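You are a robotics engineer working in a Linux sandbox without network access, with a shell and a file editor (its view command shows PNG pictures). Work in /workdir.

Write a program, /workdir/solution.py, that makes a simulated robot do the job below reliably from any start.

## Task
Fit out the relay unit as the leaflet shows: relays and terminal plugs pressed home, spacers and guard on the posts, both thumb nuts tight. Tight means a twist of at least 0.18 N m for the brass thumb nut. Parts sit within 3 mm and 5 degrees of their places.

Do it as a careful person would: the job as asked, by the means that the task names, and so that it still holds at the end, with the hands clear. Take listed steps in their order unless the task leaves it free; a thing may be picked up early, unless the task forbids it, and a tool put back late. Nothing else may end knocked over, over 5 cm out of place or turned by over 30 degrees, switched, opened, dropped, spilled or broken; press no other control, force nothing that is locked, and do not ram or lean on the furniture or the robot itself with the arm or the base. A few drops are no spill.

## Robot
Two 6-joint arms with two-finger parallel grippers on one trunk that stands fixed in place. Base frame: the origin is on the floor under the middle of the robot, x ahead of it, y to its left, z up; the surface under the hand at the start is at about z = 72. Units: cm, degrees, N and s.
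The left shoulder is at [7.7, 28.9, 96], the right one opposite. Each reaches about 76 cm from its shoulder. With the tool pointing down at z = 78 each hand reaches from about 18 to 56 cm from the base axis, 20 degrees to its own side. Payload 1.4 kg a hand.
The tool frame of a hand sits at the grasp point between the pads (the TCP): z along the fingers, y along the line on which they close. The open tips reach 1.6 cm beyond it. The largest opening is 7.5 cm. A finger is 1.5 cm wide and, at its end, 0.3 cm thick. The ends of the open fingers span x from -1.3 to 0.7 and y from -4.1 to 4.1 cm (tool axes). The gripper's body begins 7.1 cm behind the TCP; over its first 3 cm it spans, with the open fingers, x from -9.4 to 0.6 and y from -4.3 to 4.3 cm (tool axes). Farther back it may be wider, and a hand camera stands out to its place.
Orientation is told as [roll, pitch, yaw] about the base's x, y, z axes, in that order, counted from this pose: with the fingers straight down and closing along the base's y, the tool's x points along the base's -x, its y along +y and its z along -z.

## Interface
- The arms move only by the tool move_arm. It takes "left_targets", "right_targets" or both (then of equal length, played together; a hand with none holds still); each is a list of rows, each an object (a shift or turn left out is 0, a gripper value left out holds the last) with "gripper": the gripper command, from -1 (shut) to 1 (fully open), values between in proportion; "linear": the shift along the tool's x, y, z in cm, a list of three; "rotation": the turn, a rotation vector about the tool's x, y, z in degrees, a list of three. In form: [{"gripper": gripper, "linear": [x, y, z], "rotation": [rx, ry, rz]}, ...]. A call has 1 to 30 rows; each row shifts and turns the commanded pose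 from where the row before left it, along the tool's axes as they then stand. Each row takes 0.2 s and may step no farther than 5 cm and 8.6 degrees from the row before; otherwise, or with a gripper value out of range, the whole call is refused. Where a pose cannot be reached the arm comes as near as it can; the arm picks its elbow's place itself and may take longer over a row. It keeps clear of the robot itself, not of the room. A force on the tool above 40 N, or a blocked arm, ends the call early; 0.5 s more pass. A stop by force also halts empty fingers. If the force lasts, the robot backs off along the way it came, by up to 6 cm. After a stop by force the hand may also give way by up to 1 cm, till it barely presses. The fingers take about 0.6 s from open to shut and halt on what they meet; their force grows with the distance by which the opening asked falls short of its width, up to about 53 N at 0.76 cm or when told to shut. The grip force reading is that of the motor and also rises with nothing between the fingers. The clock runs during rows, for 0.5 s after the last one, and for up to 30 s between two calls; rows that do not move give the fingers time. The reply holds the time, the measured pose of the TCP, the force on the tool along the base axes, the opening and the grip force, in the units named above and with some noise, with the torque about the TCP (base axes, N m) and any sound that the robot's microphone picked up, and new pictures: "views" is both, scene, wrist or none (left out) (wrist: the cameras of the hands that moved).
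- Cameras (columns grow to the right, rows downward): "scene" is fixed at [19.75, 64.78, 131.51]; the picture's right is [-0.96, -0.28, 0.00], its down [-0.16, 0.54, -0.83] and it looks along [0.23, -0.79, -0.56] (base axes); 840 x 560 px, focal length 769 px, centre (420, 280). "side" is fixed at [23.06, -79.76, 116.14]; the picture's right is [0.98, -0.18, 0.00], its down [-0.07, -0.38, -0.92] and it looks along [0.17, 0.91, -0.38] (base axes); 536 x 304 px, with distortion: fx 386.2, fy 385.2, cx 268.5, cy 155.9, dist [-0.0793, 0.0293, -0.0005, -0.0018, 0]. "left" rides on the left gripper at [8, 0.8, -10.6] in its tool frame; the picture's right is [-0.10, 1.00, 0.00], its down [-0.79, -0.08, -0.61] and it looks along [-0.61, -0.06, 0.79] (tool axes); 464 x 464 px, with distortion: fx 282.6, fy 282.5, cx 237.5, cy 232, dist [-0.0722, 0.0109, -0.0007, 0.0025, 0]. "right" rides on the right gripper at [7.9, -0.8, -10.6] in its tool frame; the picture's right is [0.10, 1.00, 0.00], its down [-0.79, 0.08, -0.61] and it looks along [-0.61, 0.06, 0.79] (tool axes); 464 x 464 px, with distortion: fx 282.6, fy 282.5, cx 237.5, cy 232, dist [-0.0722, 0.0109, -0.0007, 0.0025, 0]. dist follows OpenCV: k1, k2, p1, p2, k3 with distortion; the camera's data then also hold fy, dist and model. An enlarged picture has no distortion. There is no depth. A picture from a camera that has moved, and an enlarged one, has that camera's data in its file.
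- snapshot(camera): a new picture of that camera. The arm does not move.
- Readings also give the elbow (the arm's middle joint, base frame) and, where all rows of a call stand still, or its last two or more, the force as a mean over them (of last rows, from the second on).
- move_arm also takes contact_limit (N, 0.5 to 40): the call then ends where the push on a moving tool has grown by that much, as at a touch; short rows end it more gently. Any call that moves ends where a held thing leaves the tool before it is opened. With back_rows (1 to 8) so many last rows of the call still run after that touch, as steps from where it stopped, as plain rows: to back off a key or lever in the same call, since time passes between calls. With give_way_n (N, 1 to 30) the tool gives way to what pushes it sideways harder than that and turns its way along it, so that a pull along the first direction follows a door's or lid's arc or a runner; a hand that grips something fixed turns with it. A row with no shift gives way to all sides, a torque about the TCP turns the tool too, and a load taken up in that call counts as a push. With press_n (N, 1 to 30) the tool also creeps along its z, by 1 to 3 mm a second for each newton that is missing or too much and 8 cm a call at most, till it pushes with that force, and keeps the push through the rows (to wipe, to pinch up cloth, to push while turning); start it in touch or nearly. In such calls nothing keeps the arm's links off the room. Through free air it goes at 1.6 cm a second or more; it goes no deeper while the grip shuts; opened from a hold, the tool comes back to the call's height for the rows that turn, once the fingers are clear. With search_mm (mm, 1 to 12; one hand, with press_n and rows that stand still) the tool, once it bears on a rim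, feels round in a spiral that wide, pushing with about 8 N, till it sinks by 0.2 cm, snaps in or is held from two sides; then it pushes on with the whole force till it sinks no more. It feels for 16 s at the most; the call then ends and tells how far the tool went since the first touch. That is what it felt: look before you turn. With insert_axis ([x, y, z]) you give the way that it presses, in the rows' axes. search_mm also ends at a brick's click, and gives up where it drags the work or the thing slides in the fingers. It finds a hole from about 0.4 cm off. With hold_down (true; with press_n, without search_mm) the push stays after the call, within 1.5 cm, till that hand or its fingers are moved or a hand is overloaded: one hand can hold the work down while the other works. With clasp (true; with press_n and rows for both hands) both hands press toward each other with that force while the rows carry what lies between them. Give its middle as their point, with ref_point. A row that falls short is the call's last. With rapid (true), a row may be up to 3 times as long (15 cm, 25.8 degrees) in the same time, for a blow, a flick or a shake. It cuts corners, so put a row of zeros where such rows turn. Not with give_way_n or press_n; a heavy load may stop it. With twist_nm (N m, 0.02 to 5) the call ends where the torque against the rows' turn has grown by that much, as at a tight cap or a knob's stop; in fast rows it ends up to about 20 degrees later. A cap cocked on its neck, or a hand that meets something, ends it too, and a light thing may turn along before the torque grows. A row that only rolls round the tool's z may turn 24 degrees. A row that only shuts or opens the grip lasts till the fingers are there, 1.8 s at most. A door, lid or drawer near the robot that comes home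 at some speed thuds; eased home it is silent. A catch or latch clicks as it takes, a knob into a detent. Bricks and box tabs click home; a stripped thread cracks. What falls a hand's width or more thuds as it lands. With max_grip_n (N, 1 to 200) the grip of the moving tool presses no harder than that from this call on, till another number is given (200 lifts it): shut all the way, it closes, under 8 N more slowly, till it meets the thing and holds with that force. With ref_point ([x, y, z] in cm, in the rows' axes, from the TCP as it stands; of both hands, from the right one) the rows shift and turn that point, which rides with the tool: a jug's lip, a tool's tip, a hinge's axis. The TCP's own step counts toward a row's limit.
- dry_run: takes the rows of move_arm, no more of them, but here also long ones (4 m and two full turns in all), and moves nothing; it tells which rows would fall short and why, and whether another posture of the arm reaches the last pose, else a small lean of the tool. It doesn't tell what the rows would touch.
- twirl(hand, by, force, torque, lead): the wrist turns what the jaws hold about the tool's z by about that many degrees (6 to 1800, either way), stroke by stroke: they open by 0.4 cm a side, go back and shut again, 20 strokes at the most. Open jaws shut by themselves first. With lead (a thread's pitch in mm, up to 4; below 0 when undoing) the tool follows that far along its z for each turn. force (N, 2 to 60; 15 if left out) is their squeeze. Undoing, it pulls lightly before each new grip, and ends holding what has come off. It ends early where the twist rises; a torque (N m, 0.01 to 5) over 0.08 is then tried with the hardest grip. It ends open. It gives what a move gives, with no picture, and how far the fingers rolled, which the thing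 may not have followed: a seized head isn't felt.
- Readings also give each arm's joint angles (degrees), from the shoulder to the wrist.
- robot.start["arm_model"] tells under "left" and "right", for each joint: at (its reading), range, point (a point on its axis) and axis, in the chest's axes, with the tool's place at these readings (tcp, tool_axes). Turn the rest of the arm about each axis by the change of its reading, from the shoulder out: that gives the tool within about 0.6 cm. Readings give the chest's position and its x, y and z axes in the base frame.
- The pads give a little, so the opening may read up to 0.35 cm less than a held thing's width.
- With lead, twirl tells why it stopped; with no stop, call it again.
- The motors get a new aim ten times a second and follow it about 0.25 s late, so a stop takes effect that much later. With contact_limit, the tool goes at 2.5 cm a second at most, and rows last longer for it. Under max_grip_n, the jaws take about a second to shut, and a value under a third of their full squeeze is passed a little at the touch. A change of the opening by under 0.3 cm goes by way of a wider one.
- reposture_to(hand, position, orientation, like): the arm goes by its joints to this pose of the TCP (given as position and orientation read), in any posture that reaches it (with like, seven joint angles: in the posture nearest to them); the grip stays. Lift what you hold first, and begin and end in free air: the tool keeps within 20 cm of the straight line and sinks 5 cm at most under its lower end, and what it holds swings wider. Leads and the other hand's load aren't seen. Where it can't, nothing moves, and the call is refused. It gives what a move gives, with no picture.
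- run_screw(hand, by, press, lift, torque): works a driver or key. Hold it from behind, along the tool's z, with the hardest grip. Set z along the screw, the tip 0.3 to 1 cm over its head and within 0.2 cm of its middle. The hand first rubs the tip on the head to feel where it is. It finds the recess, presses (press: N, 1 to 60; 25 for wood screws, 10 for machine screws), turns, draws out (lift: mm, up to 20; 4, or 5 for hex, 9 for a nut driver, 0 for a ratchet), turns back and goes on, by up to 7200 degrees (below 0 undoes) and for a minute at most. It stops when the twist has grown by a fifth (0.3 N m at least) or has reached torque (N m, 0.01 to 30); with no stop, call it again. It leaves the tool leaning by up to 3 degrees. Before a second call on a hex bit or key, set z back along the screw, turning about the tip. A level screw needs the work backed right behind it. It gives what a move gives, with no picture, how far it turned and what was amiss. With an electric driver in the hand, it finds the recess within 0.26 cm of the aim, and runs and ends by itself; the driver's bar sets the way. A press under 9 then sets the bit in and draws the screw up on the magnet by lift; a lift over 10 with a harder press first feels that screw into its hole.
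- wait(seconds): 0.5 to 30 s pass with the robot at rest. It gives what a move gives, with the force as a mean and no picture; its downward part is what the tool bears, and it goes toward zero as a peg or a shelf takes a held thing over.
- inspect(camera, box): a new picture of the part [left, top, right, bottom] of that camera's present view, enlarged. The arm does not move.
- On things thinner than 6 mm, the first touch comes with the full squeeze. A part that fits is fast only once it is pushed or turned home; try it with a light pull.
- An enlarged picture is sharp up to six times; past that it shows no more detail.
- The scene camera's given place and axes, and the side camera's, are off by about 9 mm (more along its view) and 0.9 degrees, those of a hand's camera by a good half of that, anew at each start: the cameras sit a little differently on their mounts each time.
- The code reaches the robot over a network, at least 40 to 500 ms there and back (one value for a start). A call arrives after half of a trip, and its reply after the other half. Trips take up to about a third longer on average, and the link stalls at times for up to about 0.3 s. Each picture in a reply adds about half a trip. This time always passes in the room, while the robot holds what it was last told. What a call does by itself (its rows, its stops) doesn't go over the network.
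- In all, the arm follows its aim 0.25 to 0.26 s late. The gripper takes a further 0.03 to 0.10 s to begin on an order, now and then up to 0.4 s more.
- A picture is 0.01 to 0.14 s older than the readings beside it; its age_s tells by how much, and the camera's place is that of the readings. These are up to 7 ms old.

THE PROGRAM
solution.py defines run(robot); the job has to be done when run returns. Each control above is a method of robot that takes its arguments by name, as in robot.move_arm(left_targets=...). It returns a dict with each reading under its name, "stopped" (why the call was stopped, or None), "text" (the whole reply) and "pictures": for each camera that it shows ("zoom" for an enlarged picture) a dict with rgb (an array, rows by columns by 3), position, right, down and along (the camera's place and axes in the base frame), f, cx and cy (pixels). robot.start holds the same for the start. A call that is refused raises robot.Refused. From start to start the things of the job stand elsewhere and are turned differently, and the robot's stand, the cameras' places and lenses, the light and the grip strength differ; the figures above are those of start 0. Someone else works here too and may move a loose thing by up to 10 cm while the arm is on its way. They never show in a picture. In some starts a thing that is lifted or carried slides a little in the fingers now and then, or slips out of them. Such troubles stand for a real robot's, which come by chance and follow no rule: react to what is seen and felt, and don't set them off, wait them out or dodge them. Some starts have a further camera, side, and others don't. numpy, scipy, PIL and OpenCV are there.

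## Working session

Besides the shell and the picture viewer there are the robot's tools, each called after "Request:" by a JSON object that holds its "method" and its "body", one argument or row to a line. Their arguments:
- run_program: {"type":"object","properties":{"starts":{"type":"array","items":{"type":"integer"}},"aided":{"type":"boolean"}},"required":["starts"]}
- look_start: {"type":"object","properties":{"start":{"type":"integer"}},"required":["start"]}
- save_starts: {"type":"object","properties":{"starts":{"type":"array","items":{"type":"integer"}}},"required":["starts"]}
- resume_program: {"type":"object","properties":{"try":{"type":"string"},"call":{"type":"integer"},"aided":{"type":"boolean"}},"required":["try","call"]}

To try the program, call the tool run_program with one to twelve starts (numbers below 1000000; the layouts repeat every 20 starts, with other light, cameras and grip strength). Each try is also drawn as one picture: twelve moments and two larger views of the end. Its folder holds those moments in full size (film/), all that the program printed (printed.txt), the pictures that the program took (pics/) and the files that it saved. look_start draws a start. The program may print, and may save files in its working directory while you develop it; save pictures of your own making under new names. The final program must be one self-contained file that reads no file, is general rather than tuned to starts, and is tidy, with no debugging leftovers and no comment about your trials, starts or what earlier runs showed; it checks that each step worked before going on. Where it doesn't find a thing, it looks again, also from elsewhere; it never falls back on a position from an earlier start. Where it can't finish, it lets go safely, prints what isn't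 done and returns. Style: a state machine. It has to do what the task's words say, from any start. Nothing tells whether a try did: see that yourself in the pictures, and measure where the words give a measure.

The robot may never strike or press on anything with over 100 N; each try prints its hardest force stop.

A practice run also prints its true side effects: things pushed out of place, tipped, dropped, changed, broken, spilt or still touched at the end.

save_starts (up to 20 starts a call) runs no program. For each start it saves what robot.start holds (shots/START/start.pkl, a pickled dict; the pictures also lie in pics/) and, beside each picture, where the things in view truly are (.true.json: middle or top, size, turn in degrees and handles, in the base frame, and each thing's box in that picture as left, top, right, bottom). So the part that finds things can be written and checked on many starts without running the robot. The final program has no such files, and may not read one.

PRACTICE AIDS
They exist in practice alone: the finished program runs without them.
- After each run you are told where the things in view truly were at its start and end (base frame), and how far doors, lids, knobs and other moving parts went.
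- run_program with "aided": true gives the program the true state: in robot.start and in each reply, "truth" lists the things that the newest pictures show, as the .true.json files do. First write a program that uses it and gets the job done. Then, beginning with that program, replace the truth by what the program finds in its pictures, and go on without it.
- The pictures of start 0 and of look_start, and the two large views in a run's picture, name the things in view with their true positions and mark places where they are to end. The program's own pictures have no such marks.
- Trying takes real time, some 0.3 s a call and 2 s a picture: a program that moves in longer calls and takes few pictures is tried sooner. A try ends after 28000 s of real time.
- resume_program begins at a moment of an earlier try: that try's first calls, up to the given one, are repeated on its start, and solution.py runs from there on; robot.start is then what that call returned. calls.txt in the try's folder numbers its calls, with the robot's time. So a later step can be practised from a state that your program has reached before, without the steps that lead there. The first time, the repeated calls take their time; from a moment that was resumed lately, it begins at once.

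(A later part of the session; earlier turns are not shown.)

```bash
cd /workdir; cat src/f_space.py src/g0_kinds.py src/g1_bench.py
```

```text
# ---------------------------------------------------------------- free space

def hand_balls():
    """Balls that fill the hand, as centres in the tool frame, radii, and the side each moves to as it opens."""
    levels = np.array([1.55, 1.15, 0.7, 0.2, -0.4, -1.1, -2.0, -3.0, -4.1, -5.2, -6.5])
    backs = np.interp(-levels, (-1.6, 3.5, 4.6, 5.2), (-0.55, -5.3, -7.0, -9.5))
    outers = np.interp(-levels, (-1.6, 1.1, 4.5, 5.3), (0.27, 0.76, 2.15, 2.4))
    balls = []
    for z, back, outer in zip(levels, backs, outers):
        spacing = np.interp(-z, (-1.6, 1.0, 5.0), (0.4, 0.6, 1.3))
        for x in np.linspace(back, 0.58, int((0.58 - back) / spacing) + 2):
            for y in np.linspace(0, outer, int(outer / spacing + 1.4)) if z < 0.5 else (outer - 0.05,):
                balls += [(x, side * y, z, np.interp(-z, (-1.0, 2.0, 5.0), (0.03, 0.15, 0.45)), side) for side in (-1, 1)]
    balls += [(x, y, -7.3, 1.0, 0) for x in np.linspace(-9, 0, 6) for y in np.linspace(-4, 4, 6)]
    balls += [(x, y, -12.4, 1.6 if x > 7 else 0.8, 0) for x in (2, 4, 6, 8.2) for y in (-1.2, 1.2)]
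    balls += [(x, y, z, 1.0, 0) for x, y, _ in circle(-4.4, 0, 0, 3, 8) for z in (-11, -15)]
    balls = np.array(balls)
    return balls[:, :3], balls[:, 3], balls[:, 4]


HAND_CENTRES, HAND_RADII, HAND_SIDES = hand_balls()


def hand_points(opening):
    return HAND_CENTRES + np.outer(HAND_SIDES, EY) * opening / 2


def box_corners(x0, x1, y0, y1, z0, z1):
    return np.r_[rectangle(x0, x1, y0, y1, z0), rectangle(x0, x1, y0, y1, z1)]


class Space:
    """Distances to whatever stands on the table, and to the leaflet."""

    CELL = 0.15
    LOW = np.array([-27.0, -39.0, TABLE_Z])
    SIZE = np.array([320, 480, 84])

    def __init__(self, solids, leaflet):
        self.from_work = inverse(leaflet)
        levels = np.zeros(self.SIZE[:2], np.uint8)
        for corners in sorted(solids, key=lambda corners: corners[:, 2].max()):
            cells = (corners - self.LOW) / self.CELL
            outline = cv2.convexHull(np.round(cells[:, 1::-1] * 16).astype(np.int32))
            cv2.fillConvexPoly(levels, outline, round(max(cells[:, 2].max(), 0)), shift=4)
        self.heights = levels * self.CELL + TABLE_Z
        self.squares = np.full(np.roll(self.SIZE, 1), 255, np.uint8)
        done = 0
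        for top in np.unique(levels):
            flat = cv2.distanceTransform((levels < top).astype(np.uint8), cv2.DIST_L2, 5)
            flat = np.minimum(np.maximum(flat - 0.3, 0) ** 2, 255).astype(np.uint8)
            for z in range(done, min(int(top) + 16, self.SIZE[2])):
                cv2.min(self.squares[z], cv2.add(flat, max(z - int(top), 0) ** 2), self.squares[z])
            done = int(top) + 1

    def cells(self, points):
        return np.moveaxis(np.clip((points - self.LOW) / self.CELL + 0.5, 0, self.SIZE - 1).astype(int), -1, 0)

    def ground(self, points):
        x, y, _ = self.cells(points)
        return self.heights[x, y]

    def from_leaflet(self, points):
        x, y, z = np.moveaxis(apply(self.from_work, points), -1, 0)
        run, _, rise = unit(LEAFLET_TOP)
        return np.maximum(np.maximum(run * z - rise * x, abs(y) - LEAFLET_WIDTH / 2), z - LEAFLET_TOP[2]) - 0.4

    def distance(self, points):
        x, y, z = self.cells(points)
        squares = self.squares[z, x, y]
        return np.minimum(np.where(squares == 255, 9, np.sqrt(squares.astype(np.float32)) * self.CELL),
                          self.from_leaflet(points))

    def clearance(self, arm, tools, opening, every=1):
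        """The least gap between the hand and anything else, for each tool pose."""
        points = apply(tools, hand_points(opening)[::every])
        trunk = np.maximum(points[..., 0] + arm.calibration.origin[0] - 18.5, abs(points[..., 1]) - 45)
        _, joints, axes = arm.kinematics.chain(arm.calibration.joints(tools))
        motor = joints[..., 4, :] + 7 * axes[..., 4, :] - arm.calibration.origin
        return np.minimum((np.minimum(self.distance(points), trunk) - HAND_RADII[::every]).min(-1),
                          self.from_leaflet(motor) - 3.5)


# ------------------------------------------------------------ kinds of parts

PINCH = np.array([-0.2, 0.0, 0.9])


class Kind:
    """A kind of part: its looks, its seats on the unit, the ways to hold it and the ways it can lie.

    A part is let down onto its seat; it first meets the unit when it is still `entry` above it,
    and without being turned it comes to rest `stop` above it.
    """

    def __init__(self, name, shape, colour, seats, entry, axes, heights, rests, symmetries=(np.eye(3),)):
        self.name, self.shape, self.colour, self.entry = name, shape, colour, entry
        self.seats = [shift(*seat) for seat in seats]
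        self.snaps, self.round = entry < 1, len(symmetries) > 2
        self.snug = self.snaps or name == 'spacer'
        self.stop = THREAD if name == 'nut' else 0.0
        self.symmetries = self.turned(np.array(symmetries))
        self.hull = shape.corners[ConvexHull(shape.corners).vertices]
        self.rests = pose(np.array(rests))
        self.rests[:, :2, 3] = -(self.rests[:, :2, :3] @ shape.centre)
        self.rests[:, 2, 3] = -apply(self.rests, self.hull)[..., 2].min(1)
        self.grasps, self.widths, self.grasp_costs = self.list_grasps(axes, heights)

    def turned(self, R):
        """Turns of the part about its centre, in its own frame."""
        return pose(R, self.shape.centre - R @ self.shape.centre)

    def lying(self, step):
        """The ways to lie on level ground at the origin, at yaws that many degrees apart."""
        return np.concatenate([turn(EZ, yaw) @ self.rests for yaw in range(0, 360, step)])

    def gap(self, A, B):
        """Distance and angle between two poses of the part, but for what symmetry makes the same."""
        centre = self.shape.centre
        if self.round:
            angle = angle_between(A[:3, 2], (B @ self.symmetries)[:, :3, 2]).min()
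        else:
            angle = gap(A, B @ self.symmetries)[1].min()
        return norm(apply(A, centre) - apply(B, centre)), angle

    def list_grasps(self, axes, heights):
        """Tool poses in the part's frame that close along one of the axes, from all directions round it."""
        grasps, widths, costs = [], [], []
        for axis in axes:
            along = rotation(np.outer(np.arange(0, 360, 10), axis)) @ (EX if abs(axis[2]) > 0.5 else EZ)
            R = np.stack([np.cross(axis, along), axis + 0 * along, along], -1)
            for rank, height in enumerate(heights):
                centre = self.shape.centre if abs(axis[2]) > 0.5 else EZ * height
                for back in (0, 0.3, 0.6):
                    grasps.append(pose(R, centre - R @ (PINCH + EZ * back)))
                    widths += [np.ptp(self.hull @ axis)] * len(R)
                    costs += [0.15 * rank + 2 * back ** 2] * len(R)
        return np.concatenate(grasps), np.array(widths), np.array(costs)


class Part:
    """One part: where it was last seen, and its seat in the unit's frame once it is fitted."""

    def __init__(self, kind, T):
        self.kind, self.T, self.seat = kind, T, None
        self.rough, self.fast, self.troubles = True, False, 0

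    @property
    def centre(self):
        return apply(self.T, self.kind.shape.centre)

    @property
    def corners(self):
        return apply(self.T, self.kind.hull)

    def outline(self, margin):
        return self.corners + margin * unit(self.corners - self.centre)


def list_kinds():
    """The kinds in the order in which the leaflet fits them."""
    over = rotation(EX * 180)
    faces = [np.eye(3), rotation(EY * 90), over, rotation(EY * -90), rotation(EX * 90), rotation(EX * -90)]
    flat, radial = [EX, -EX, EY, -EY], list(rotation(np.outer(np.arange(0, 360, 30), EZ)) @ EY)
    any_yaw = rotation(np.outer(np.arange(0, 360, 15), EZ))

    def on_posts(z):
        return [(POST_X, y, z) for y in POST_YS], POST_Z - z

    sockets = [(SOCKET_X, y, SOCKET_Z) for y in SOCKET_YS]
    kinds = [Kind('relay', relay_shape(), 'yellow', sockets, 0.7, flat, (2.5, 2.0), faces)]
    kinds += [Kind(colour + ' plug', plug_shape(colour), colour, [(HEADER_X, y, 0)], HEADER_Z, flat + [EZ, -EZ], (1.2,), faces)
              for colour, (y, _) in HEADERS.items()]
    return kinds + [
        Kind('spacer', spacer_shape(), 'pale', *on_posts(0), radial, (3.9, 1.0), faces[:2], np.r_[any_yaw, any_yaw @ over]),
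        Kind('guard', guard_shape(), 'metal', [(POST_X, 0, SPACER_HEIGHT)], POST_Z - SPACER_HEIGHT, flat[:2], (-0.1,),
             faces[:1], any_yaw[::12]),
        Kind('nut', nut_shape(), 'brass', *on_posts(SPACER_HEIGHT + GUARD_THICKNESS), radial, (0.95,), faces[:3], any_yaw)]


# ----------------------------------------------------------------- the bench

class Bench:
    """The arms and what is known of the things on the table."""

    POSTS = [box_corners(POST_X - 0.3, POST_X + 0.3, y - 0.3, y + 0.3, 0, POST_Z) for y in POST_YS]
    PEGS = [box_corners(0.7, 1.3, y - 0.3, y + 0.3, BOARD_Z, 1.5) for y in (11.45, 16.45)]
    GUARD_RESTS = [box_corners(-14.8, -7.8, y - 0.45, y + 0.45, BOARD_Z, 0.15) for y in (-13.5, -20.5)]

    def __init__(self, robot):
        self.robot = robot
        self.arms = [Arm(robot, 'right'), Arm(robot, 'left')]
        self.kinds = list_kinds()
        self.fixture, self.unit, self.panel = unit_shape(board=True), unit_shape(), leaflet_shape()
        self.place, self.leaflet = np.eye(4), shift(7, -3, TABLE_Z)
        self.parts = []
        self.active, self.ready = None, False

    def space(self, without=None):
        solids = [box_corners(*BOARD, TABLE_Z, BOARD_Z)] + self.PEGS + self.GUARD_RESTS
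        solids += [apply(self.place, corners) for corners in [corners for corners, _ in self.unit.solids] + self.POSTS]
        return Space(solids + [part.outline(0.5 * part.rough) for part in self.parts if part is not without], self.leaflet)

    def obstruct(self, view, without=None, unit_too=True):
        """Marks in a picture what the known things hide."""
        view.obstruct(self.panel, self.leaflet)
        view.discount_background(self.leaflet)
        if unit_too:
            view.obstruct(self.unit, self.place)
        for part in self.parts:
            if part is not without:
                view.obstruct(part.kind.shape, part.T)
        return view

    def mount(self, part, seat):
        """Notes that a part is fitted; one that has no play counts to the unit's shape from now on."""
        part.seat, part.T = seat, self.place @ seat
        if part.kind.snug:
            self.unit = Shape().include(self.unit, np.eye(4)).include(part.kind.shape, seat, 0.5).finish()

    def move_unit(self, place):
        """Notes that the unit has slid on the board, with all that is fitted to it."""
        self.place = pose(p=place[:3, 3] * (1, 1, 0)) @ turn(EZ, rotation_vector(place)[2])
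        for part in self.parts:
            if part.seat is not None:
                part.T = self.place @ part.seat

    # -- moving about

    def park(self, arm):
        rest = arm.kinematics.joints(tool_pose((27, 43 * arm.sign, 100), -arm.sign * 5))
        if abs(arm.q - rest).max() > 3:
            self.travel(arm, arm.calibration.tool(rest), arm.OPEN)
        if self.active is arm:
            self.active = None

    def back_off(self):
        """Loosens the working hand's grip and lifts it straight up."""
        arm = self.active
        if arm:
            arm.relax()
            arm.grip(arm.width + 0.9)
            poses = pose(p=np.outer(np.arange(0, 8, 0.5), EZ)) @ arm.tool
            merit = np.minimum(self.space().clearance(arm, poses, arm.OPEN), 2.5) + np.minimum(arm.reach(poses), 0)
            arm.move(poses[merit.argmax()])

    def use(self, arm):
        """Only one arm is over the table at a time."""
        if self.active not in (arm, None):
            self.park(self.active)
        self.active = arm

    def travel(self, arm, goal, opening=None, load=None, space=None):
        """Takes the tool to a pose in free air, over everything on the way. A load is given as points in the tool frame."""
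        space = space or self.space()
        start, end = arm.goal, arm.calibration.joints(goal)
        best = None
        for lift in (0, 3, 6, 10, 15, 22):
            raised = [np.clip(q + np.array([0, lift, 0, lift, 0, 0]), arm.kinematics.low, arm.kinematics.high - 2)
                      for q in (start, end)]
            stops = [start] + raised * (lift > 0) + [end]
            path = np.concatenate([arm.joint_way(a, b, 1.0) for a, b in zip(stops, stops[1:])])
            tools = arm.calibration.tool(path)
            room = space.clearance(arm, tools, max(arm.width, opening or 0))
            if load is not None:
                room = np.minimum(room, space.distance(apply(tools, load)).min(-1))
            away = np.minimum(*(norm(tools[:, :3, 3] - T[:3, 3]) for T in (arm.tool, goal)))
            margin = (room - np.minimum(0.1 + 0.25 * away, 2.0)).min()
            if best is None or margin > best[0] + 0.05:
                best = margin, stops
            if margin > 0:
                break
        path = np.concatenate([arm.joint_way(a, b) for a, b in zip(best[1], best[1][1:])])
        path = np.r_[path[:-1], np.linspace(np.r_[[start], path][-2], end, 4)[1:]]
        if not arm.follow(path, opening, 0.8):
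            raise Setback('the %s arm was held up on its way' % arm.side)

    def viewpoint(self, arm, point, distance, yaw=None, lean=0.0, space=None):
        """A reachable tool pose that has the point in the clear part of the picture, and how far it is off the wish."""
        space = space or self.space()
        outward = point + arm.calibration.origin - arm.kinematics.base
        bearing = np.arctan2(outward[1], outward[0]) / RAD
        wished = bearing / 2 if yaw is None else yaw
        yaws, leans, far = (a.ravel() for a in np.meshgrid(bearing + np.arange(-105, 106, 15.0), np.arange(-20, 46, 5.0),
                                                           distance * np.array([1, 0.85, 1.2])))
        tools = pose(rotation(np.outer(yaws, EZ)) @ rotation(np.outer(leans, -EY)) @ POINTING_DOWN)
        sight = apply(arm.calibration.mount, np.outer(far, unit((0, -0.27, 1))))
        tools[:, :3, 3] = point - (tools[:, :3, :3] @ sight[..., None])[..., 0]
        cost = abs((yaws - wished + 180) % 360 - 180) / 30 + abs(leans - lean) / 10 + abs(far / distance - 1) * 6
        order = np.argsort(cost)
        order = order[arm.reach(tools[order]) > 4][:150]
        if len(order):
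            order = order[space.clearance(arm, tools[order], arm.OPEN, 3) > 1.8]
        return (tools[order[0]], cost[order[0]]) if len(order) else (None, np.inf)

    # -- finding the unit

    def sight_unit(self, arm, view, start=None):
        """Fits the unit in a picture and improves the arm's calibration with it."""
        twists = arm.calibration.doubt(arm.q)
        if start is None:
            fit = refit(self.fixture, [view], np.eye(4), twists)
        else:
            fit = Fit(self.fixture, [view], start, np.eye(4), twists, (12, 8, 5, 3, 2.5))
        if fit.support < 0.45 or fit.match < 0.4 or fit.seen < 60:
            return None
        view.T = inverse(fit.T) @ view.T
        arm.calibration.add(arm.q, view.T, fit.information)
        return fit

    def search_unit(self, arm, view):
        """Finds the unit in a picture without knowing where it stands."""
        grid = pose(p=[(x, y, 0) for x in np.arange(-15, 16, 1.5) for y in np.arange(-18, 19, 1.5)])
        starts = grid[np.argsort(-colour_match(self.fixture, [view], grid, 500)[0])[:4]]
        twists = [spread(T, view.T[:3, 3], np.eye(3), (1.5, 1.5, 1.0), (2.5, 2.5, 3)) for T in starts]
        poses, merits = anneal(self.fixture, [view], starts, twists, 9, 90, 600)
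        return self.sight_unit(arm, view, poses[merits.argmax()])

    def calibrate(self, arm):
        """Looks at the unit from above and from close by. Returns the pictures from above."""
        self.use(arm)
        for x, y, z, yaw in ((39, 10, 95, -15), (34, 0, 98, -20), (42, 20, 92, -45), (34, 20, 98, 0)):
            arm.follow(arm.joint_way(arm.goal, arm.kinematics.joints(tool_pose((x, y * arm.sign, z), yaw * arm.sign))), arm.OPEN)
            view = arm.look()
            if self.search_unit(arm, view):
                break
        else:
            raise Setback('the unit is not seen')
        views = [view]
        for x, y, distance, yaw, lean in ((-11, 6, 32, -20, -5), (-9, 17, 32, 0, -5), (3, 15, 30, -10, 5), (0, 0, 22, -60, 10),
                                          (0, 0, 19, 0, 30), (0, 0, 22, 30, 20)):
            tool, _ = self.viewpoint(arm, np.array([x, y * arm.sign, 0.0]), distance, yaw * arm.sign, lean)
            if tool is not None:
                self.travel(arm, tool)
                views.append(arm.look())
                self.sight_unit(arm, views[-1])
        if not arm.find_mount(views):
            raise Setback('the fingers are not seen')
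        return views

    def find_unit(self, views):
        """Checks that the unit stands where it did, and looks for it all over the board where it does not."""
        def fit_at(T):
            fits = [refit(self.unit, [view], T, np.diag([0.5, 0.5, 0.2, 0.4, 0.4, 3]))
                    for view in views if view.shows(apply(inverse(view.T), T[:3, 3]), 60)[1]]
            return max(fits, key=lambda fit: fit.support, default=None)

        fit = fit_at(self.place)
        if fit is None or fit.support < 0.5:
            grid = pose(p=[(x, y, 0) for x in np.arange(-14, 8, 1.5) for y in np.arange(-14, 15, 1.5)])
            grid = np.concatenate([grid @ turn(EZ, yaw) for yaw in range(-60, 61, 10)])
            fit = fit_at(grid[colour_match(self.unit, views, grid, 150)[0].argmax()])
        say('  find unit', fit and (untwist(fit.T), fit.support))
        if fit and fit.support > 0.5 and (np.array(gap(fit.T, self.place)) > (0.8, 2)).any():
            self.move_unit(fit.T)

    def find_leaflet(self, views):
        grid = pose(p=[(x, y, TABLE_Z) for x in np.arange(7, 15, 0.7) for y in np.arange(-12, 6, 0.7)])
        grid = np.concatenate([grid @ turn(EZ, yaw) for yaw in (-3, -1, 1, 3)])
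        explained, covered, _ = colour_match(self.panel, views, grid)
        start = grid[(explained / (covered + 0.1 * covered.mean())).argmax()]
        fit = Fit(self.panel, views, start, start, np.diag([0.6, 0.6, 0.02, 0.1, 0.3, 2.5]), (9, 6, 4, 3))
        if fit.support > 0.4:
            self.leaflet = fit.T
        say('leaflet', untwist(fit.T), 'sup %.2f match %.2f' % (fit.support, fit.match))
        return fit.support > 0.4
```

```bash
cd /workdir; cat src/g2_finder.py src/h_plan.py
```

```text
# ------------------------------------------------------------- finding parts

class Finder:
    """Finds the loose parts in pictures from above, and tells from close by how one of them lies."""

    CELL = 0.3
    ORDER = ('metal', 'yellow', 'orange', 'green', 'blue', 'brass', 'pale')
    CUBE = Rotation.create_group('O').as_matrix()

    def __init__(self, bench):
        self.bench = bench
        self.mistakes = []

    def peaks(self, kind, views, space):
        """Places on the ground over which the pictures agree on the kind's colour."""
        x0, x1, y0, y1 = TABLE
        x1 = min(x1, self.bench.leaflet[0, 3] + 9)
        grid = np.stack(np.meshgrid(np.arange(x0, x1, self.CELL), np.arange(y0, y1, self.CELL), 0.0), -1)[:, :, 0]
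        grid[..., 2] = space.ground(grid)
        points = grid + EZ * (1.5 if kind.name in ('relay', 'guard') else 0.8)
        total = count = 0.0
        for view in views:
            u, seen = view.shows(apply(inverse(view.T), points), 1)
            u = (u * 0.5).astype(int)
            total, count = total + seen * np.maximum(view.mask(kind.colour)[u[..., 1], u[..., 0]], 0), count + seen
        blur = 2.0 if kind.name == 'guard' else 0.35
        evidence = cv2.GaussianBlur((total / (count + 0.5)).astype(np.float32), (0, 0), blur / self.CELL)
        top = (evidence == cv2.dilate(evidence, np.ones((9, 9)))) & (evidence > 0.15)
        return grid[top][np.argsort(-evidence[top])]

    def guess(self, kind, views, ground, count, tilt):
        """The pose near a place on the ground whose colours match best."""
        shape = kind.shape
        starts = np.concatenate([pose(p=ground + (x, y, 0)) @ kind.lying(30) for x in (-0.9, 0, 0.9) for y in (-0.9, 0, 0.9)])
        if kind.name == 'guard':
            starts = np.concatenate([shift(z=BOARD_Z + z - ground[2]) @ starts for z in (0, 1.2)])
        merits = colour_match(shape, views, starts, 150)[0].reshape(-1, len(kind.lying(30)))
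        starts = starts.reshape(*merits.shape, 4, 4)[merits.argmax(0), np.arange(merits.shape[1])]
        starts = starts[np.argsort(-merits.max(0))[:count]]
        loose = max(0.5, shape.radius / 4)
        twists = [spread(T, apply(T, shape.centre), np.eye(3), (loose, loose, 0.25), (tilt, tilt, 15)) for T in starts]
        poses, merits = anneal(shape, views, starts, twists, 7, 50, 200)
        return poses[merits.argmax()]

    def spot(self, kind, views, ground):
        """The likeliest part near a place."""
        centre = ground + EZ
        views = [view for view in views if view.shows(apply(inverse(view.T), centre))[1]] or views
        views = sorted(views, key=lambda view: angle_between(view.T[:3, 3] - centre, EZ))[:7]
        return Part(kind, self.guess(kind, views, ground, 6, 6))

    def merit(self, part, views):
        """How well the pictures bear a part out; little where they hardly show its place."""
        shape = part.kind.shape
        nudges = np.array([(x, y, 0) for x in (-0.3, 0, 0.3) for y in (-0.3, 0, 0.3)])
        matches = np.array([colour_match(shape, [view], pose(p=nudges @ view.T[:3, :3].T) @ part.T, 400) for view in views])
        explained, covered = matches[:, 0].max(1).sum(), matches[:, 1].mean(1).sum()
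        mistaken = sum(other.kind is part.kind and norm(other.centre - part.centre) < 1.5 for other in self.mistakes)
        return explained / (covered + shape.spot_area.sum() / 4 / 35 ** 2) - 0.25 * mistaken

    def list_parts(self, views):
        """Replaces what is known of the loose parts by what these pictures show."""
        bench = self.bench
        known = [part for part in bench.parts if part.seat is None]
        bench.parts = [part for part in bench.parts if part.seat is not None]
        space = bench.space()
        for view in views:
            bench.obstruct(view).keep_to_table()
        for kind in sorted(bench.kinds, key=lambda kind: self.ORDER.index(kind.colour)):
            missing = len(kind.seats) - sum(part.kind is kind for part in bench.parts)
            found = [self.spot(kind, views, place) for place in self.peaks(kind, views, space)[:missing * 3 + 2 * bool(missing)]]
            for _ in range(min(missing, len(found))):
                merits = [self.merit(part, views) for part in found]
                say('spots', kind.name, ' '.join('%.2f %s' % (merit, part.centre.round(1)) for merit, part in zip(merits, found)))
                if max(merits) < 0.03:
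                    break
                part = found.pop(np.argmax(merits))
                part = next((old for old in known if old.kind is kind and not old.rough and old not in bench.parts
                             and norm(old.centre - part.centre) < 1), part)
                bench.parts.append(part)
                for view in views:
                    view.blank(part.outline(0.5))

    def leads(self, kind, views):
        """Places on the unit where a part that has dropped may lie."""
        bench, covers = self.bench, [view.cover.copy() for view in views]
        fitted = [part for part in bench.parts if part.seat is not None]
        space = bench.space()
        for view in views:
            view.obstruct(bench.panel, bench.leaflet)
            view.discount_background(bench.leaflet)
            view.obstruct(bench.unit, bench.place)
            for part in fitted:
                view.obstruct(part.kind.shape, part.T)
        places = [place for place in self.peaks(kind, views, space) if (abs(apply(inverse(bench.place), place)[:2]) < (8, 11)).all()]
        found = [self.spot(kind, views, place) for place in places[:10]]
        found = [part for part in found if all(norm(part.centre - other.centre) > 1.2 for other in fitted)]
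        ranked = sorted(((self.merit(part, views), part) for part in found), key=lambda pair: -pair[0])
        say('leads', kind.name, ' '.join('%.2f %s' % (merit, part.centre.round(1)) for merit, part in ranked))
        for view, cover in zip(views, covers):
            view.cover = cover
        return [part for merit, part in ranked[:3] if merit > 0.05]

    def survey(self, round_number=0):
        """Looks over the whole table with both arms, from other angles in each round."""
        bench, views = self.bench, []
        turned = (0, 35, -35)[round_number % 3]
        for arm in sorted(bench.arms, key=lambda arm: arm is not bench.active):
            bench.use(arm)
            space = bench.space()
            for x, y, yaw, lean in ((-13, 4, -30, -5), (-12, 19, 10, -5), (1, 15, 0, 0), (10, 22, -40, 5), (4, 4, -20, 0)):
                point = np.array([x, y * arm.sign - 3, -1.0])
                tool, _ = bench.viewpoint(arm, point, 30, (yaw + turned) * arm.sign, lean, space)
                if tool is not None:
                    bench.travel(arm, tool, arm.OPEN, space=space)
                    views.append(arm.look())
        return views

    def fuse(self, shape, views, T):
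        """Fits a pose in each picture alone, since the cameras are not placed exactly, and averages the fits."""
        centre = apply(T, shape.centre)
        twists = spread(T, centre, np.eye(3), [0.2] * 3, [4] * 3)
        slack = spread(T, centre, np.eye(3), [0.08] * 3, [0.4] * 3)
        fits = [refit(shape, [view], T, twists, 5, 50) for view in views]
        weights = [np.linalg.inv(np.linalg.inv(fit.information + 1e-4 * np.eye(6)) + slack @ slack.T) * fit.support ** 2
                   for fit in fits]
        pull = sum(W @ untwist(inverse(T) @ fit.T) for W, fit in zip(weights, fits))
        T = T @ twist(np.linalg.solve(sum(weights) + np.linalg.inv(twists @ twists.T), pull))
        seen = sum(fit.seen for fit in fits) + 1e-9
        support, match = np.array([(fit.support, fit.match) for fit in fits]).T @ [fit.seen / seen for fit in fits]
        return T, support, match, sum(fit.explained for fit in fits)

    def identify(self, part, views, space):
        """How a part lies: its pose, how well that fits, and by how much it beats the poses that look alike."""
        kind, shape = part.kind, part.kind.shape
        T = self.guess(kind, views, np.r_[part.centre[:2], space.ground(part.centre)], 14, 12)
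        starts = []
        for other in [part.T, *(T @ kind.turned(self.CUBE))]:
            if len(starts) < 2 or all(kind.gap(other, start)[1] > 30 for start in starts[1:]):
                starts.append(other)
        twists = [spread(T, apply(T, shape.centre), np.eye(3), [0.3] * 3, [8] * 3) for T in starts]
        poses, merits = anneal(shape, views, starts, twists, 7, 50, 300)
        order = np.argsort(-merits)[:8]
        fits = [self.fuse(shape, views, T) for T in poses[order[merits[order] >= merits.max() - 0.3 * abs(merits.max())]]]
        covered = max(colour_match(shape, views, poses[order[0]])[1], 1e-9)
        merits = [support + explained / covered for _, support, _, explained in fits]
        T, support, match, _ = fits[np.argmax(merits)]
        rival = max([merit for merit, fit in zip(merits, fits) if kind.gap(T, fit[0])[1] > 40], default=0.0)
        return T, support, match, max(merits) - rival

    def settle(self, kind, T, space):
        """Levels a pose that is all but lying on level ground."""
        centre = apply(T, kind.shape.centre)
        if kind.round and angle_between(T[:3, 2], EZ * T[2, 2]) > 6:
            T = T @ turn(EZ, np.arctan2(-T[2, 1], -T[2, 0]) / RAD)
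        for rest in kind.rests:
            up = T[:3, :3] @ rest[2, :3]
            level = pose(p=centre) @ pose(swing(up, EZ)) @ pose(p=-centre) @ T
            ground = space.ground(centre)
            ground = min((TABLE_Z, BOARD_Z), key=lambda z: abs(z - ground))
            height = apply(level, kind.hull)[:, 2].min() - ground
            if angle_between(up, EZ) < 5 and abs(height) < 0.45:
                return shift(z=-height) @ level
        return T

    def examine(self, part):
        """Looks at a part from several sides till its pose is clear. Tells whether it is there."""
        bench, kind = self.bench, part.kind
        space, ground = bench.space(), bench.space(part)
        side = part.centre[1] + bench.arms[0].calibration.origin[1]
        arm = bench.active if bench.active and side * bench.active.sign > -6 else bench.arms[int(side > 0)]
        bench.use(arm)
        outward = part.centre + arm.calibration.origin - arm.kinematics.base
        bearing = np.arctan2(outward[1], outward[0]) / RAD
        views, found = [], False
        for yaw, lean in ((-40, 15), (40, 15), (100, 25), (-100, 25), (0, -15)):
            tool, _ = bench.viewpoint(arm, part.centre, 18 + 1.2 * kind.shape.radius, bearing + yaw * arm.sign, lean, space)
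            if tool is None:
                continue
            bench.travel(arm, tool, arm.OPEN, space=space)
            views.append(bench.obstruct(arm.look(part.centre, kind.shape.radius + 1.6), part))
            if len(views) > 1:
                T, support, match, lead = self.identify(part, views, ground)
                found = support > 0.45 and match > 0.35
                say('examine', kind.name, [v.n for v in views], untwist(T), 'sup %.2f match %.2f lead %.2f' % (support, match, lead))
                if found:
                    part.T, part.rough = self.settle(kind, T, ground), False
                if (found and lead > 0.1) or (not found and (match < 0.2 or len(views) > 2)):
                    break
        if not found:
            self.mistakes.append(part)
        return found


# ------------------------------------------------------------------ planning

class Planner:
    """Chooses the arm and the grasp for a part, and the put-downs that turn it till it can be fitted."""

    GAP = 0.9
    LIFT = 3.0
    PUT_DOWN = 4.0

    def __init__(self, bench, part, seats, aside=False):
        self.bench, self.part, self.kind, self.aside = bench, part, part.kind, aside
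        self.space = bench.space(part)
        self.seats = np.concatenate([seat @ self.kind.symmetries for seat in seats])
        self.stations = self.values = None

    def cost(self, arm, poses, grasps, widths, lift=LIFT, seating=False):
        """How awkward it is to hold the part at each pose with each grasp."""
        down = -np.einsum('pj,gj->pg', poses[:, 2, :3], grasps[:, :3, 2])
        level = abs(np.einsum('pj,gj->pg', poses[:, 2, :3], grasps[:, :3, 1]))
        p, g = np.nonzero((down > 0.45) & (level < 0.7))
        tools = poses[p] @ grasps[g]
        room = np.minimum(arm.reach(tools), arm.reach(shift(z=lift) @ tools))
        room[(tools[:, 1, 3] + arm.calibration.origin[1]) * arm.sign < -17] = 0
        p, g, tools, room = (a[room > 2.5] for a in (p, g, tools, room))
        clear = np.zeros(len(p))
        for width in np.unique(widths[g].round(1)):
            same = np.flatnonzero(widths[g].round(1) == width)
            for batch in np.array_split(same, len(same) // 500 + 1):
                clear[batch] = np.minimum(*(self.space.clearance(arm, tools[batch], width + gap) for gap in (0, self.GAP)))
        lean = np.arcsin(tools[:, 2, 0]) / RAD
        sight = apply(tools, np.linspace(PINCH, arm.calibration.mount[:3, 3], 14)[4:])
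        blind = np.maximum(1 - self.space.distance(sight).min(-1), 0)
        costs = np.full(down.shape, np.inf)
        costs[p, g] = np.where(clear < 0.1, np.inf, 8 / room + 0.05 / (clear ** 2 + 0.01) + 3 * level[p, g] ** 2
                               + (((lean + 18) / 20) ** 2 + (np.maximum(abs(lean) - 32, 0) / 7) ** 2 + 2 * blind
                                  if seating else ((lean + 10) / 40) ** 2 + blind))
        return costs

    def seat_cost(self, arm, grasps, widths):
        return self.cost(arm, self.seats, grasps, widths, self.kind.entry + 1.5, True)

    def spots(self):
        """The clearest places on the board within each arm's easy reach."""
        x0, x1, y0, y1 = BOARD
        grid = np.array([(x, y, BOARD_Z) for x in np.arange(x0 + 3, x1 - 3, 1.0) for y in np.arange(y0 + 3, y1 - 3, 1.0)])
        rings = np.concatenate([circle(0, 0, 0, r, 8 * r) for r in range(1, 8)])
        around = grid[:, None] + rings
        above_board = self.space.ground(around) - BOARD_Z
        distance = np.broadcast_to(norm(rings), above_board.shape)
        free = np.where(above_board > 0.25, distance, 8).min(1)
        reaches = [abs(norm((grid + arm.calibration.origin - arm.kinematics.base)[:, :2]) - 40) for arm in self.bench.arms]
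        merits = [free - 0.15 * reach for reach in reaches + [np.maximum(*reaches)]]
        return np.unique([grid[np.where(free > 2.5, merit, merit - 20).argmax()] for merit in merits], axis=0)

    def explore(self):
        """Finds, for every way to put the part down, the cost of fitting it from there."""
        kind, arms = self.kind, self.bench.arms
        self.stations = np.concatenate([pose(p=spot) @ kind.lying(30) for spot in self.spots()])
        self.holding = np.hstack([self.cost(arm, self.stations, kind.grasps, kind.widths) for arm in arms])
        self.values = np.full(len(self.stations), np.inf)
        for _ in range(3):
            self.values = (self.holding + self.onward()).min(1) + self.PUT_DOWN

    def onward(self):
        """For each arm's grasps, the cost of the rest of the way."""
        if self.values is None:
            return self.direct + np.tile(self.kind.grasp_costs, 2)
        return np.minimum(self.direct, (self.holding + self.values[:, None]).min(0)) + np.tile(self.kind.grasp_costs, 2)

    def first_grasp(self):
        """The arm, the grasp and its width to pick the part up with; None where there is no way."""
        kind, arms = self.kind, self.bench.arms
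        self.direct = np.hstack([self.seat_cost(arm, kind.grasps, kind.widths).min(0) for arm in arms])
        here = np.hstack([self.cost(arm, self.part.T[None], kind.grasps, kind.widths)[0] for arm in arms])
        if self.aside or (here + self.onward()).min() >= here.min() + self.direct.min() + self.PUT_DOWN + 2:
            self.explore()
        total = here + (self.holding.min(0) + np.tile(kind.grasp_costs, 2) if self.aside else self.onward())
        total += np.random.default_rng(self.part.troubles).random(len(total)) * min(self.part.troubles, 3)
        side, g = divmod(total.argmin(), len(kind.grasps))
        self.total = total.min()
        return (arms[side], kind.grasps[g], kind.widths[g]) if np.isfinite(self.total) else None

    def parking_costs(self, arm, grasp, width):
        if self.values is None:
            self.explore()
        return self.cost(arm, self.stations, grasp[None], np.array([width]))[:, 0] + np.minimum(self.values, 100)

    def parking(self, arm, grasp, width):
        """The best way to put the part down in this grasp; failing any, it goes down as it is held."""
        costs = self.parking_costs(arm, grasp, width)
        if np.isfinite(costs.min()):
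            return self.stations[costs.argmin()]
        held = pose(arm.tool[:3, :3] @ grasp[:3, :3].T)
        poses = pose(p=self.spots() - apply(held, self.kind.hull)[:, 2].min() * EZ) @ held
        return poses[arm.reach(poses @ grasp).argmax()]

    def destination(self, arm, grasp, width):
        """Where to take the part in this grasp. For a seat, also the symmetry by which the part will lie turned on it."""
        costs = self.seat_cost(arm, grasp[None], np.array([width]))[:, 0]
        if self.aside or np.isinf(costs.min()) or (costs.min() > self.direct.min() + self.PUT_DOWN
                                                   and costs.min() > self.parking_costs(arm, grasp, width).min()):
            return self.parking(arm, grasp, width), None
        seat, symmetry = divmod(costs.argmin(), len(self.kind.symmetries))
        return self.seats[seat * len(self.kind.symmetries)], self.kind.symmetries[symmetry]
```

```bash
cd /workdir; cat src/i_hands.py
```

```text
# ------------------------------------------------------------ handling parts

class Handling:
    """One arm at work on one part. The drift is what the calibration is seen to be off by at the unit."""

    def __init__(self, bench, arm, part):
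        self.bench, self.arm, self.part, self.kind = bench, arm, part, part.kind
        self.space = bench.space(part)
        self.drift = np.eye(4)

    def above(self, tool, opening, least, load=None):
        """A pose over a tool pose at which the hand and its load are well clear of everything."""
        poses = pose(p=np.outer(least + np.arange(0, 8, 0.5), EZ)) @ tool
        merit = np.minimum(self.space.clearance(self.arm, poses, opening), 1.2) + np.minimum(self.arm.reach(poses) - 2, 0)
        if load is not None:
            merit += np.minimum(self.space.distance(apply(poses, load)).min(-1), 2.0)
        return poses[merit.argmax()]

    def see_unit(self, T):
        """Measures the drift, with the part at about T. Returns an enlarged picture of the part, placed by the unit."""
        arm, bench, shape = self.arm, self.bench, self.kind.shape
        centre = apply(inverse(self.drift) @ T, shape.centre)
        views = [arm.look(), arm.look(centre - 0.6 * EZ, shape.radius + 1.2)]
        cover = views[1].cover.copy()
        for view in views:
            view.T = self.drift @ view.T
            bench.obstruct(view, self.part, unit_too=False).obstruct(shape, T)
            view.T = inverse(self.drift) @ view.T
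        doubt = inverse_twists(bench.place) @ arm.calibration.doubt(arm.q)
        twists = np.linalg.cholesky(2 * doubt @ doubt.T + np.diag([0.15, 0.15, 0.05, 0.05, 0.05, 0.3]) ** 2)
        fit = refit(bench.unit, views, bench.place, twists, 0)
        if fit.support < 0.65:
            slid = refit(bench.unit, views, bench.place, np.diag([0.7, 0.7, 0.2, 0.4, 0.4, 4]), 8, 100)
            fit = slid if slid.support > fit.support + 0.05 else fit
        if fit.support > 0.6 and (np.array(gap(fit.T, bench.place)) > (0.9, 1.5)).any():
            bench.move_unit(fit.T)
            self.space = bench.space(self.part)
        say('  unit', apply(bench.place @ inverse(fit.T), centre) - centre, rotation_vector(fit.T), 'sup %.2f match %.2f seen %d' % (fit.support, fit.match, fit.seen), 'pic', views[0].n)
        if fit.support < 0.45:
            raise Setback('the unit is not seen where it stood', survey=True)
        self.drift = bench.place @ inverse(fit.T)
        views[1].T, views[1].cover = self.drift @ views[1].T, cover
        return bench.obstruct(views[1], self.part)

    def see_seated(self, seat, rise=0.0):
        """How high the part, let go, is seen over its seat; None where it is not seen there."""
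        T = self.bench.place @ seat @ shift(z=rise)
        view = self.see_unit(T)
        seat = self.bench.place @ seat
        fit = refit(self.kind.shape, [view], seat @ shift(z=rise), np.diag([0.06, 0.06, 0.3, 0.7, 0.7, 1]), 0)
        say('  seated', untwist(inverse(seat) @ fit.T), 'sup %.2f match %.2f' % (fit.support, fit.match), 'pic', view.n)
        return self.height_of(inverse(seat) @ fit.T) if fit.support > 0.5 and fit.match > 0.3 else None

    def height_of(self, offset):
        """How high a part with this offset from its seat stands; of a tilted one, the higher end counts."""
        return max(offset[2, 3], (apply(offset, self.kind.hull) - self.kind.hull)[:, 2].max() - 0.1)

    def withdraw(self):
        arm = self.arm
        arm.move(shift(z=1.5) @ arm.tool, 0.5)
        arm.move(self.above(arm.tool, arm.width, 1.0))


class Hold(Handling):
    """A part in the fingers, from the grasp to the release. The grasp is the tool's pose in the part's frame."""

    SQUEEZE = 30
    PECKS = 10

    def __init__(self, bench, arm, part, grasp, width):
        super().__init__(bench, arm, part)
        self.grasp = self.expected = grasp
        self.width, self.shut, self.depth = width, False, 0.0

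    @property
    def pose(self):
        """Where the held part is."""
        return self.drift @ self.arm.tool @ inverse(self.grasp)

    @property
    def load(self):
        return apply(inverse(self.grasp), np.r_[self.kind.hull, self.kind.shape.spot[:150]])

    @property
    def holding(self):
        return self.shut and self.arm.width > 0.6

    def tool_for(self, T):
        return inverse(self.drift) @ T @ self.grasp

    def go(self, T, pace, **options):
        """Takes the part straight to a pose."""
        if not self.arm.move(self.tool_for(T), pace, **options):
            raise Setback('the hand was stopped with the ' + self.kind.name)
        if self.shut and not self.holding:
            raise Setback('the %s slipped out' % self.kind.name)

    def lower(self, T, heights):
        """Comes down over T by stages, each of which makes up for the last one's miss."""
        for height in heights:
            goal = shift(z=height) @ T
            self.go(goal, 0.25 if gap(goal, self.pose)[0] < 1.6 else 0.7)

    # -- taking and leaving

    def pick(self):
        arm, part, bench, shape = self.arm, self.part, self.bench, self.kind.shape
        bench.use(arm)
        bench.travel(arm, self.above(part.T @ self.grasp, arm.OPEN, Planner.LIFT), arm.OPEN)
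        view = bench.obstruct(arm.look(part.centre, shape.radius + 1), part)
        fit = refit(shape, [view], part.T, spread(part.T, part.centre, np.eye(3), (0.25, 0.25, 0.15), (1.5, 1.5, 4)))
        say('  pick fit', untwist(inverse(part.T) @ fit.T), 'sup %.2f match %.2f' % (fit.support, fit.match), 'pic', view.n)
        if fit.support < 0.4 or fit.match < 0.3:
            raise Setback('the %s is not seen where it was' % self.kind.name)
        part.T = fit.T
        goal = self.tool_for(part.T)
        arm.grip(self.width + Planner.GAP)
        self.lower(part.T, (part.corners[:, 2].max() - apply(goal, 1.6 * EZ)[2] + 0.5, 0.35, 0))
        say('  at grasp', untwist(inverse(goal) @ arm.tool))
        if gap(goal, arm.tool)[0] > 0.4:
            raise Setback('the fingers did not get round the ' + self.kind.name)
        arm.grip(0, max_grip_n=self.SQUEEZE)
        say('  closed', arm.width, self.width)
        if not -0.45 < arm.width - self.width < 0.25:
            raise Setback('the fingers did not close on the ' + self.kind.name)
        self.shut = True
        self.grasp = self.expected = self.squared(inverse(arm.tool) @ part.T)
        self.go(self.above(arm.tool, self.width, 2.0, self.load) @ inverse(self.grasp), 0.7)
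        self.see_part(bench.obstruct(arm.look(apply(self.pose, shape.centre), shape.radius + 1), part))

    def squared(self, inside):
        """The grasp once the pads have centred and squared a part that lay at this pose in the tool frame."""
        centre = apply(inside, self.kind.shape.centre)
        axes = self.kind.grasps[:, :3, 1] @ inside[:3, :3].T
        square = pose(swing(axes[axes[:, 1].argmax()], EY), centre * (1, 0, 1)) @ pose(p=-centre)
        return inverse(square @ inside)

    def see_part(self, view):
        """Measures the grasp, and notes where the part has slid in the fingers."""
        tool = view.T @ inverse(self.arm.calibration.mount)
        T = tool @ inverse(self.expected)
        fit, slid = (refit(self.kind.shape, [view], T, spread(T, apply(tool, PINCH), tool[:3, :3], shifts, turns), rounds)
                     for shifts, turns, rounds in (((0.1, 0.06, 0.1), (0.7, 1.5, 0.7), 6), ((0.45, 0.06, 0.45), (0.7, 12, 0.7), 9)))
        say('  in hand', untwist(inverse(tool) @ fit.T @ self.expected), 'sup %.2f match %.2f' % (fit.support, fit.match), '| wide', untwist(inverse(tool) @ slid.T @ self.expected), 'sup %.2f match %.2f' % (slid.support, slid.match), 'pic', view.n)
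        if slid.support > fit.support + 0.06 and slid.match > fit.match - 0.1:
            fit, self.expected = slid, self.squared(inverse(tool) @ slid.T)
        self.grasp = inverse(fit.T) @ tool
        if fit.support < 0.33 or fit.match < 0.2:
            raise Setback('the %s is not seen as it should sit in the fingers' % self.kind.name)

    def carry(self, T):
        """Takes the part to a pose over T, just clear of the work."""
        goal = self.above(self.tool_for(T), self.width, 1.0, self.load)
        self.bench.travel(self.arm, goal, load=self.load, space=self.space)

    def release(self):
        arm = self.arm
        self.part.T = self.pose
        arm.relax()
        arm.grip(arm.width + Planner.GAP)
        self.shut = False
        self.withdraw()

    def put_down(self, T):
        """Sets the part down at T, or lets go as near over it as the hand can get."""
        self.carry(T)
        heights = np.arange(-0.3, 6, 0.1)
        room = self.space.clearance(self.arm, self.tool_for(pose(p=np.outer(heights + 0.3, EZ)) @ T), self.width)
        lowest = heights[np.minimum(room, 0.03).argmax()]
        self.lower(T, (lowest + 1.0, lowest + 0.55))
        self.go(shift(z=lowest) @ T, 0.15, trust=0)
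        self.release()
        self.part.T[2, 3] = T[2, 3]

    # -- fitting

    def measure(self, seat):
        """How far the held part is beside its seat, and how high over it."""
        self.see_part(self.see_unit(self.pose))
        offset = inverse(self.bench.place @ seat) @ self.pose
        say('  measured', untwist(offset))
        return offset[:2, 3], self.height_of(offset)

    def push(self, aim, height, pace):
        """Aims at a height over a pose on the unit; where the part is held back, the soft arm presses on it."""
        self.go(self.bench.place @ aim @ shift(z=height), pace, trust=0)
        self.depth = height
        self.part.fast = self.kind.snaps and (self.part.fast or 'snap' in self.arm.heard or 'click' in self.arm.heard)
        say('  push %.2f' % height, untwist(inverse(self.bench.place @ aim) @ self.pose), st(self.arm))

    def press(self, aim, force):
        """Aims deeper step by step till the part is pressed with that force or snaps in."""
        while not self.part.fast and self.depth > self.kind.stop - 0.4 * force and self.arm.force[2] < force:
            self.push(aim, self.depth - np.clip((force - self.arm.force[2]) / 4, 0.4, 0.9), 0.2)

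    def hover(self, seat, aim):
        """Brings the part just over its seat."""
        entry = self.kind.entry
        self.lower(self.bench.place @ aim, (entry + 0.7, entry + 0.45))
        self.measure(seat)
        tool = self.tool_for(self.bench.place @ seat)
        if self.arm.reach(tool) < 1 or self.space.clearance(self.arm, tool, self.width) < -0.02:
            raise Setback('the %s has slid too far in the fingers' % self.kind.name)
        self.lower(self.bench.place @ aim, [entry + 0.25])

    def press_home(self, seat, aim):
        """Tells whether the pins give way under a firm touch, and the part then snaps in."""
        self.press(aim, 8)
        beside, height = self.measure(seat)
        if height < self.kind.entry - 0.1:
            self.press(seat @ shift(*beside), 20)
            self.arm.relax()
            self.part.fast = self.measure(seat)[1] < 0.2 or self.part.fast
        return self.part.fast

    def slide_down(self, seat, aim):
        """Lowers the part along its post, as far as it goes."""
        self.push(aim, self.kind.stop - 0.3, 0.3)
        if self.measure(seat)[1] > self.kind.stop + 0.25:
            self.press(aim, 7)

    def insert(self, seat):
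        """Touches down where pins and holes most likely meet till they do, takes the part home and lets go."""
        entry = self.kind.entry
        self.carry(self.bench.place @ seat @ shift(z=entry + 0.5))
        self.measure(seat)
        self.lower(self.bench.place @ seat, [entry + 1.0])
        self.measure(seat)
        offsets = np.stack(np.meshgrid(*[np.linspace(-0.45, 0.45, 31)] * 2), -1)
        belief = (1 + (norm(offsets) / 0.24) ** 2) ** -3
        for _ in range(self.PECKS):
            best = offsets.reshape(-1, 2)[cv2.GaussianBlur(belief, (0, 0), 2.5).argmax()]
            say(' peck', best)
            self.hover(seat, seat @ shift(*best))
            self.push(seat @ shift(*best), entry - 0.8, 0.1)
            beside, height = self.measure(seat)
            if self.kind.snaps:
                if norm(beside) < 0.3 and self.press_home(seat, seat @ shift(*beside)):
                    return self.release()
            elif height < entry - 0.35 and norm(beside) < 0.4:
                self.slide_down(seat, seat @ shift(*beside))
                return self.release()
            belief *= 1 - 0.85 * np.exp(-0.5 * (norm(offsets - beside) / 0.09) ** 2)
            self.arm.relax()
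            self.go(shift(z=1.0) @ self.pose, 0.5)
        raise Setback('the %s did not go onto its seat' % self.kind.name)

    def seated(self, seat):
        """Whether the part, let go, is seen on its seat."""
        height = self.see_seated(seat, self.kind.stop)
        self.part.fast = self.kind.snaps and (self.part.fast if height is None else height < 0.25)
        return height is not None and height < self.kind.stop + 0.25


class Screwing(Handling):
    """Turns a nut down its post stroke by stroke, and tightens it."""

    OPENING = 3.6
    STROKE = 120
    TORQUE, LASTING_TORQUE = 0.36, 0.3
    PITCH = 0.1

    def __init__(self, bench, part):
        super().__init__(bench, None, part)
        self.height = part.kind.stop
        self.arm, self.grasp, self.first, self.last = self.plan()
        self.angle, self.trim = self.first, np.zeros((2, 3))

    def plan(self):
        """The arm, its grasp, and the first and last angle of a stroke."""
        seat, angles, options = self.bench.place @ self.part.seat, np.arange(-360, 360, 10.0), []
        for arm in self.bench.arms:
            for lean in (0, 5, 10, 15, 20, 25, 30, 35, -10, -20):
                grasp = tool_pose(1.2 * EZ, 0, lean) @ pose(p=-PINCH)
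                tools = seat @ turn(EZ, angles) @ grasp
                room = np.minimum(arm.reach(tools), arm.reach(shift(z=3) @ tools))
                room[self.space.clearance(arm, tools, self.OPENING) < 0.03] = 0
                room[self.space.clearance(arm, shift(z=3) @ tools, self.OPENING) < 1.0] = 0
                room[1:][abs(np.diff(arm.calibration.joints(tools), axis=0)).max(1) > 40] = 0
                for steps in range(4, self.STROKE // 10 + 1, 2):
                    least = np.lib.stride_tricks.sliding_window_view(room, steps + 1).min(1)
                    k = least.argmax()
                    if least[k] > 2:
                        cost = 40 / steps + 8 / least[k] + abs(lean) / 20
                        options.append((cost, arm, grasp, angles[k + steps], angles[k]))
                        say('   option', arm.side, lean, angles[k + steps], angles[k], 'room %.1f cost %.2f' % (least[k], cost)) if steps == 12 else None
        if not options:
            raise Setback('no hand can turn the nut')
        return min(options, key=lambda option: option[0])[1:]

    def tools(self, angles, height):
        """Tool poses round the post, trimmed by what the hand has missed it by at the two ends of a stroke."""
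        share = ((self.first - np.asarray(angles)) / (self.first - self.last))[..., None]
        trim = pose(p=self.trim[0] * (1 - share) + self.trim[1] * share)
        return trim @ self.bench.place @ self.part.seat @ shift(z=height) @ turn(EZ, angles) @ self.grasp

    def swing_to(self, angle, height, step=7.0, **options):
        angles = np.linspace(self.angle, angle, int(abs(angle - self.angle) / step) + 2)[1:]
        arrived = self.arm.follow(self.arm.calibration.joints(self.tools(angles, height)), trust=0, **options)
        self.angle = angle if arrived else angle + (self.nut_pose()[1] - angle + 180) % 360 - 180
        return arrived

    def nut_pose(self):
        """Where the fingers would have the nut, from its seat, and at which angle."""
        offset = inverse(self.bench.place @ self.part.seat) @ self.drift @ self.arm.tool @ inverse(self.grasp)
        return offset[:3, 3], np.arctan2(offset[1, 0], offset[0, 0]) / RAD

    def check(self, end):
        """With the fingers open at one end of the stroke, measures the nut's height and the hand's miss."""
        height = self.see_seated(self.part.seat, self.height)
        if height is not None:
            self.height = 0.3 * self.height + 0.7 * height
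        miss = (self.bench.place @ self.part.seat)[:3, :3] @ (self.nut_pose()[0] - self.height * EZ)
        self.trim[end] = np.clip(self.trim[end] - 0.55 * miss, -1, 1)
        say('  check', end, 'height %.2f' % self.height, 'miss', miss, 'trim', self.trim[end])
        return height is not None, norm(miss * (1, 1, 0.7))

    def come_in(self):
        """Brings the open fingers round the nut and tries a stroke without it."""
        arm, bench = self.arm, self.bench
        bench.use(arm)
        bench.travel(arm, self.above(self.tools(self.first, self.height), self.OPENING, 2.5), self.OPENING + 0.8)
        height = self.see_seated(self.part.seat, self.height)
        if height is None:
            height = self.see_seated(self.part.seat, 0.1)
        if height is None:
            self.part.seat = None
            raise Setback('the nut is not seen on its post')
        self.height, post = height, (bench.place @ self.part.seat)[:3, 3]
        self.trim[:] = apply(inverse(self.drift), post) - post
        for rise in (1.5, 0.5, 0):
            arm.move(self.tools(self.first, self.height + rise), 0.4)
        self.swing_to(self.last, self.height)
        self.check(1)

    def go_back(self):
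        self.swing_to(self.first, self.height)
        for tolerance in (0.22, 0.22, 0.26, 0.3, 0.35):
            seen, miss = self.check(0)
            if miss < tolerance:
                return seen
            self.swing_to(self.first, self.height)
        raise Setback('the fingers do not get round the nut')

    def grip(self, force):
        self.arm.grip(0, max_grip_n=force)
        say('  gripped', self.arm.width)
        if not 2.1 < self.arm.width < 2.8:
            raise Setback('the fingers did not close on the nut')

    def run_down(self):
        """One stroke with a light grip. Tells whether the nut ran freely."""
        self.grip(30)
        press = 0.3 if self.height > self.kind.stop - 0.12 else 0.05
        free = self.swing_to(self.last, self.height - press, 7 if self.height > 0.15 else 4, twist_nm=0.2)
        say('  stroke', free, 'angle %.0f' % self.angle, self.nut_pose(), st(self.arm))
        return free and self.arm.torque[2] < 0.25

    def tighten(self):
        """One stroke in small steps with a hard grip. Tells whether the nut is tight."""
        self.grip(200)
        readings, tight = [0.0] * 8, False
        while self.angle > self.last and not tight:
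            if not self.swing_to(max(self.angle - (6 if readings[-1] < 0.2 else 2.5), self.last), self.height, 1.5):
                raise Setback('the hand was stopped at the nut')
            readings.append(self.arm.torque[2])
            tight = np.mean(readings[-3:]) >= self.TORQUE or np.mean(readings[-8:]) >= self.LASTING_TORQUE
        say('  tighten', np.array(readings[8:]), 'angle %.0f' % self.angle, self.nut_pose(), st(self.arm))
        return tight

    def let_go(self):
        self.arm.relax()
        self.angle += (self.nut_pose()[1] - self.angle + 180) % 360 - 180
        self.arm.grip(self.OPENING)

    def screw(self):
        self.come_in()
        free, unseen = True, 0
        for stroke in range(int(3 * self.kind.stop / self.PITCH * 360 / (self.first - self.last))):
            unseen = 0 if self.go_back() else unseen + 1
            if unseen > 3:
                raise Setback('the nut is not seen on its post')
            if free or self.height > 0.25:
                free, tight = self.run_down(), False
            else:
                tight = self.tighten()
            self.let_go()
            if tight:
                self.withdraw()
                return
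            if self.angle < self.last + 10 and stroke % 3 == 0:
                self.swing_to(self.last, self.height)
                self.check(1)
        raise Setback('the nut did not run down')
```

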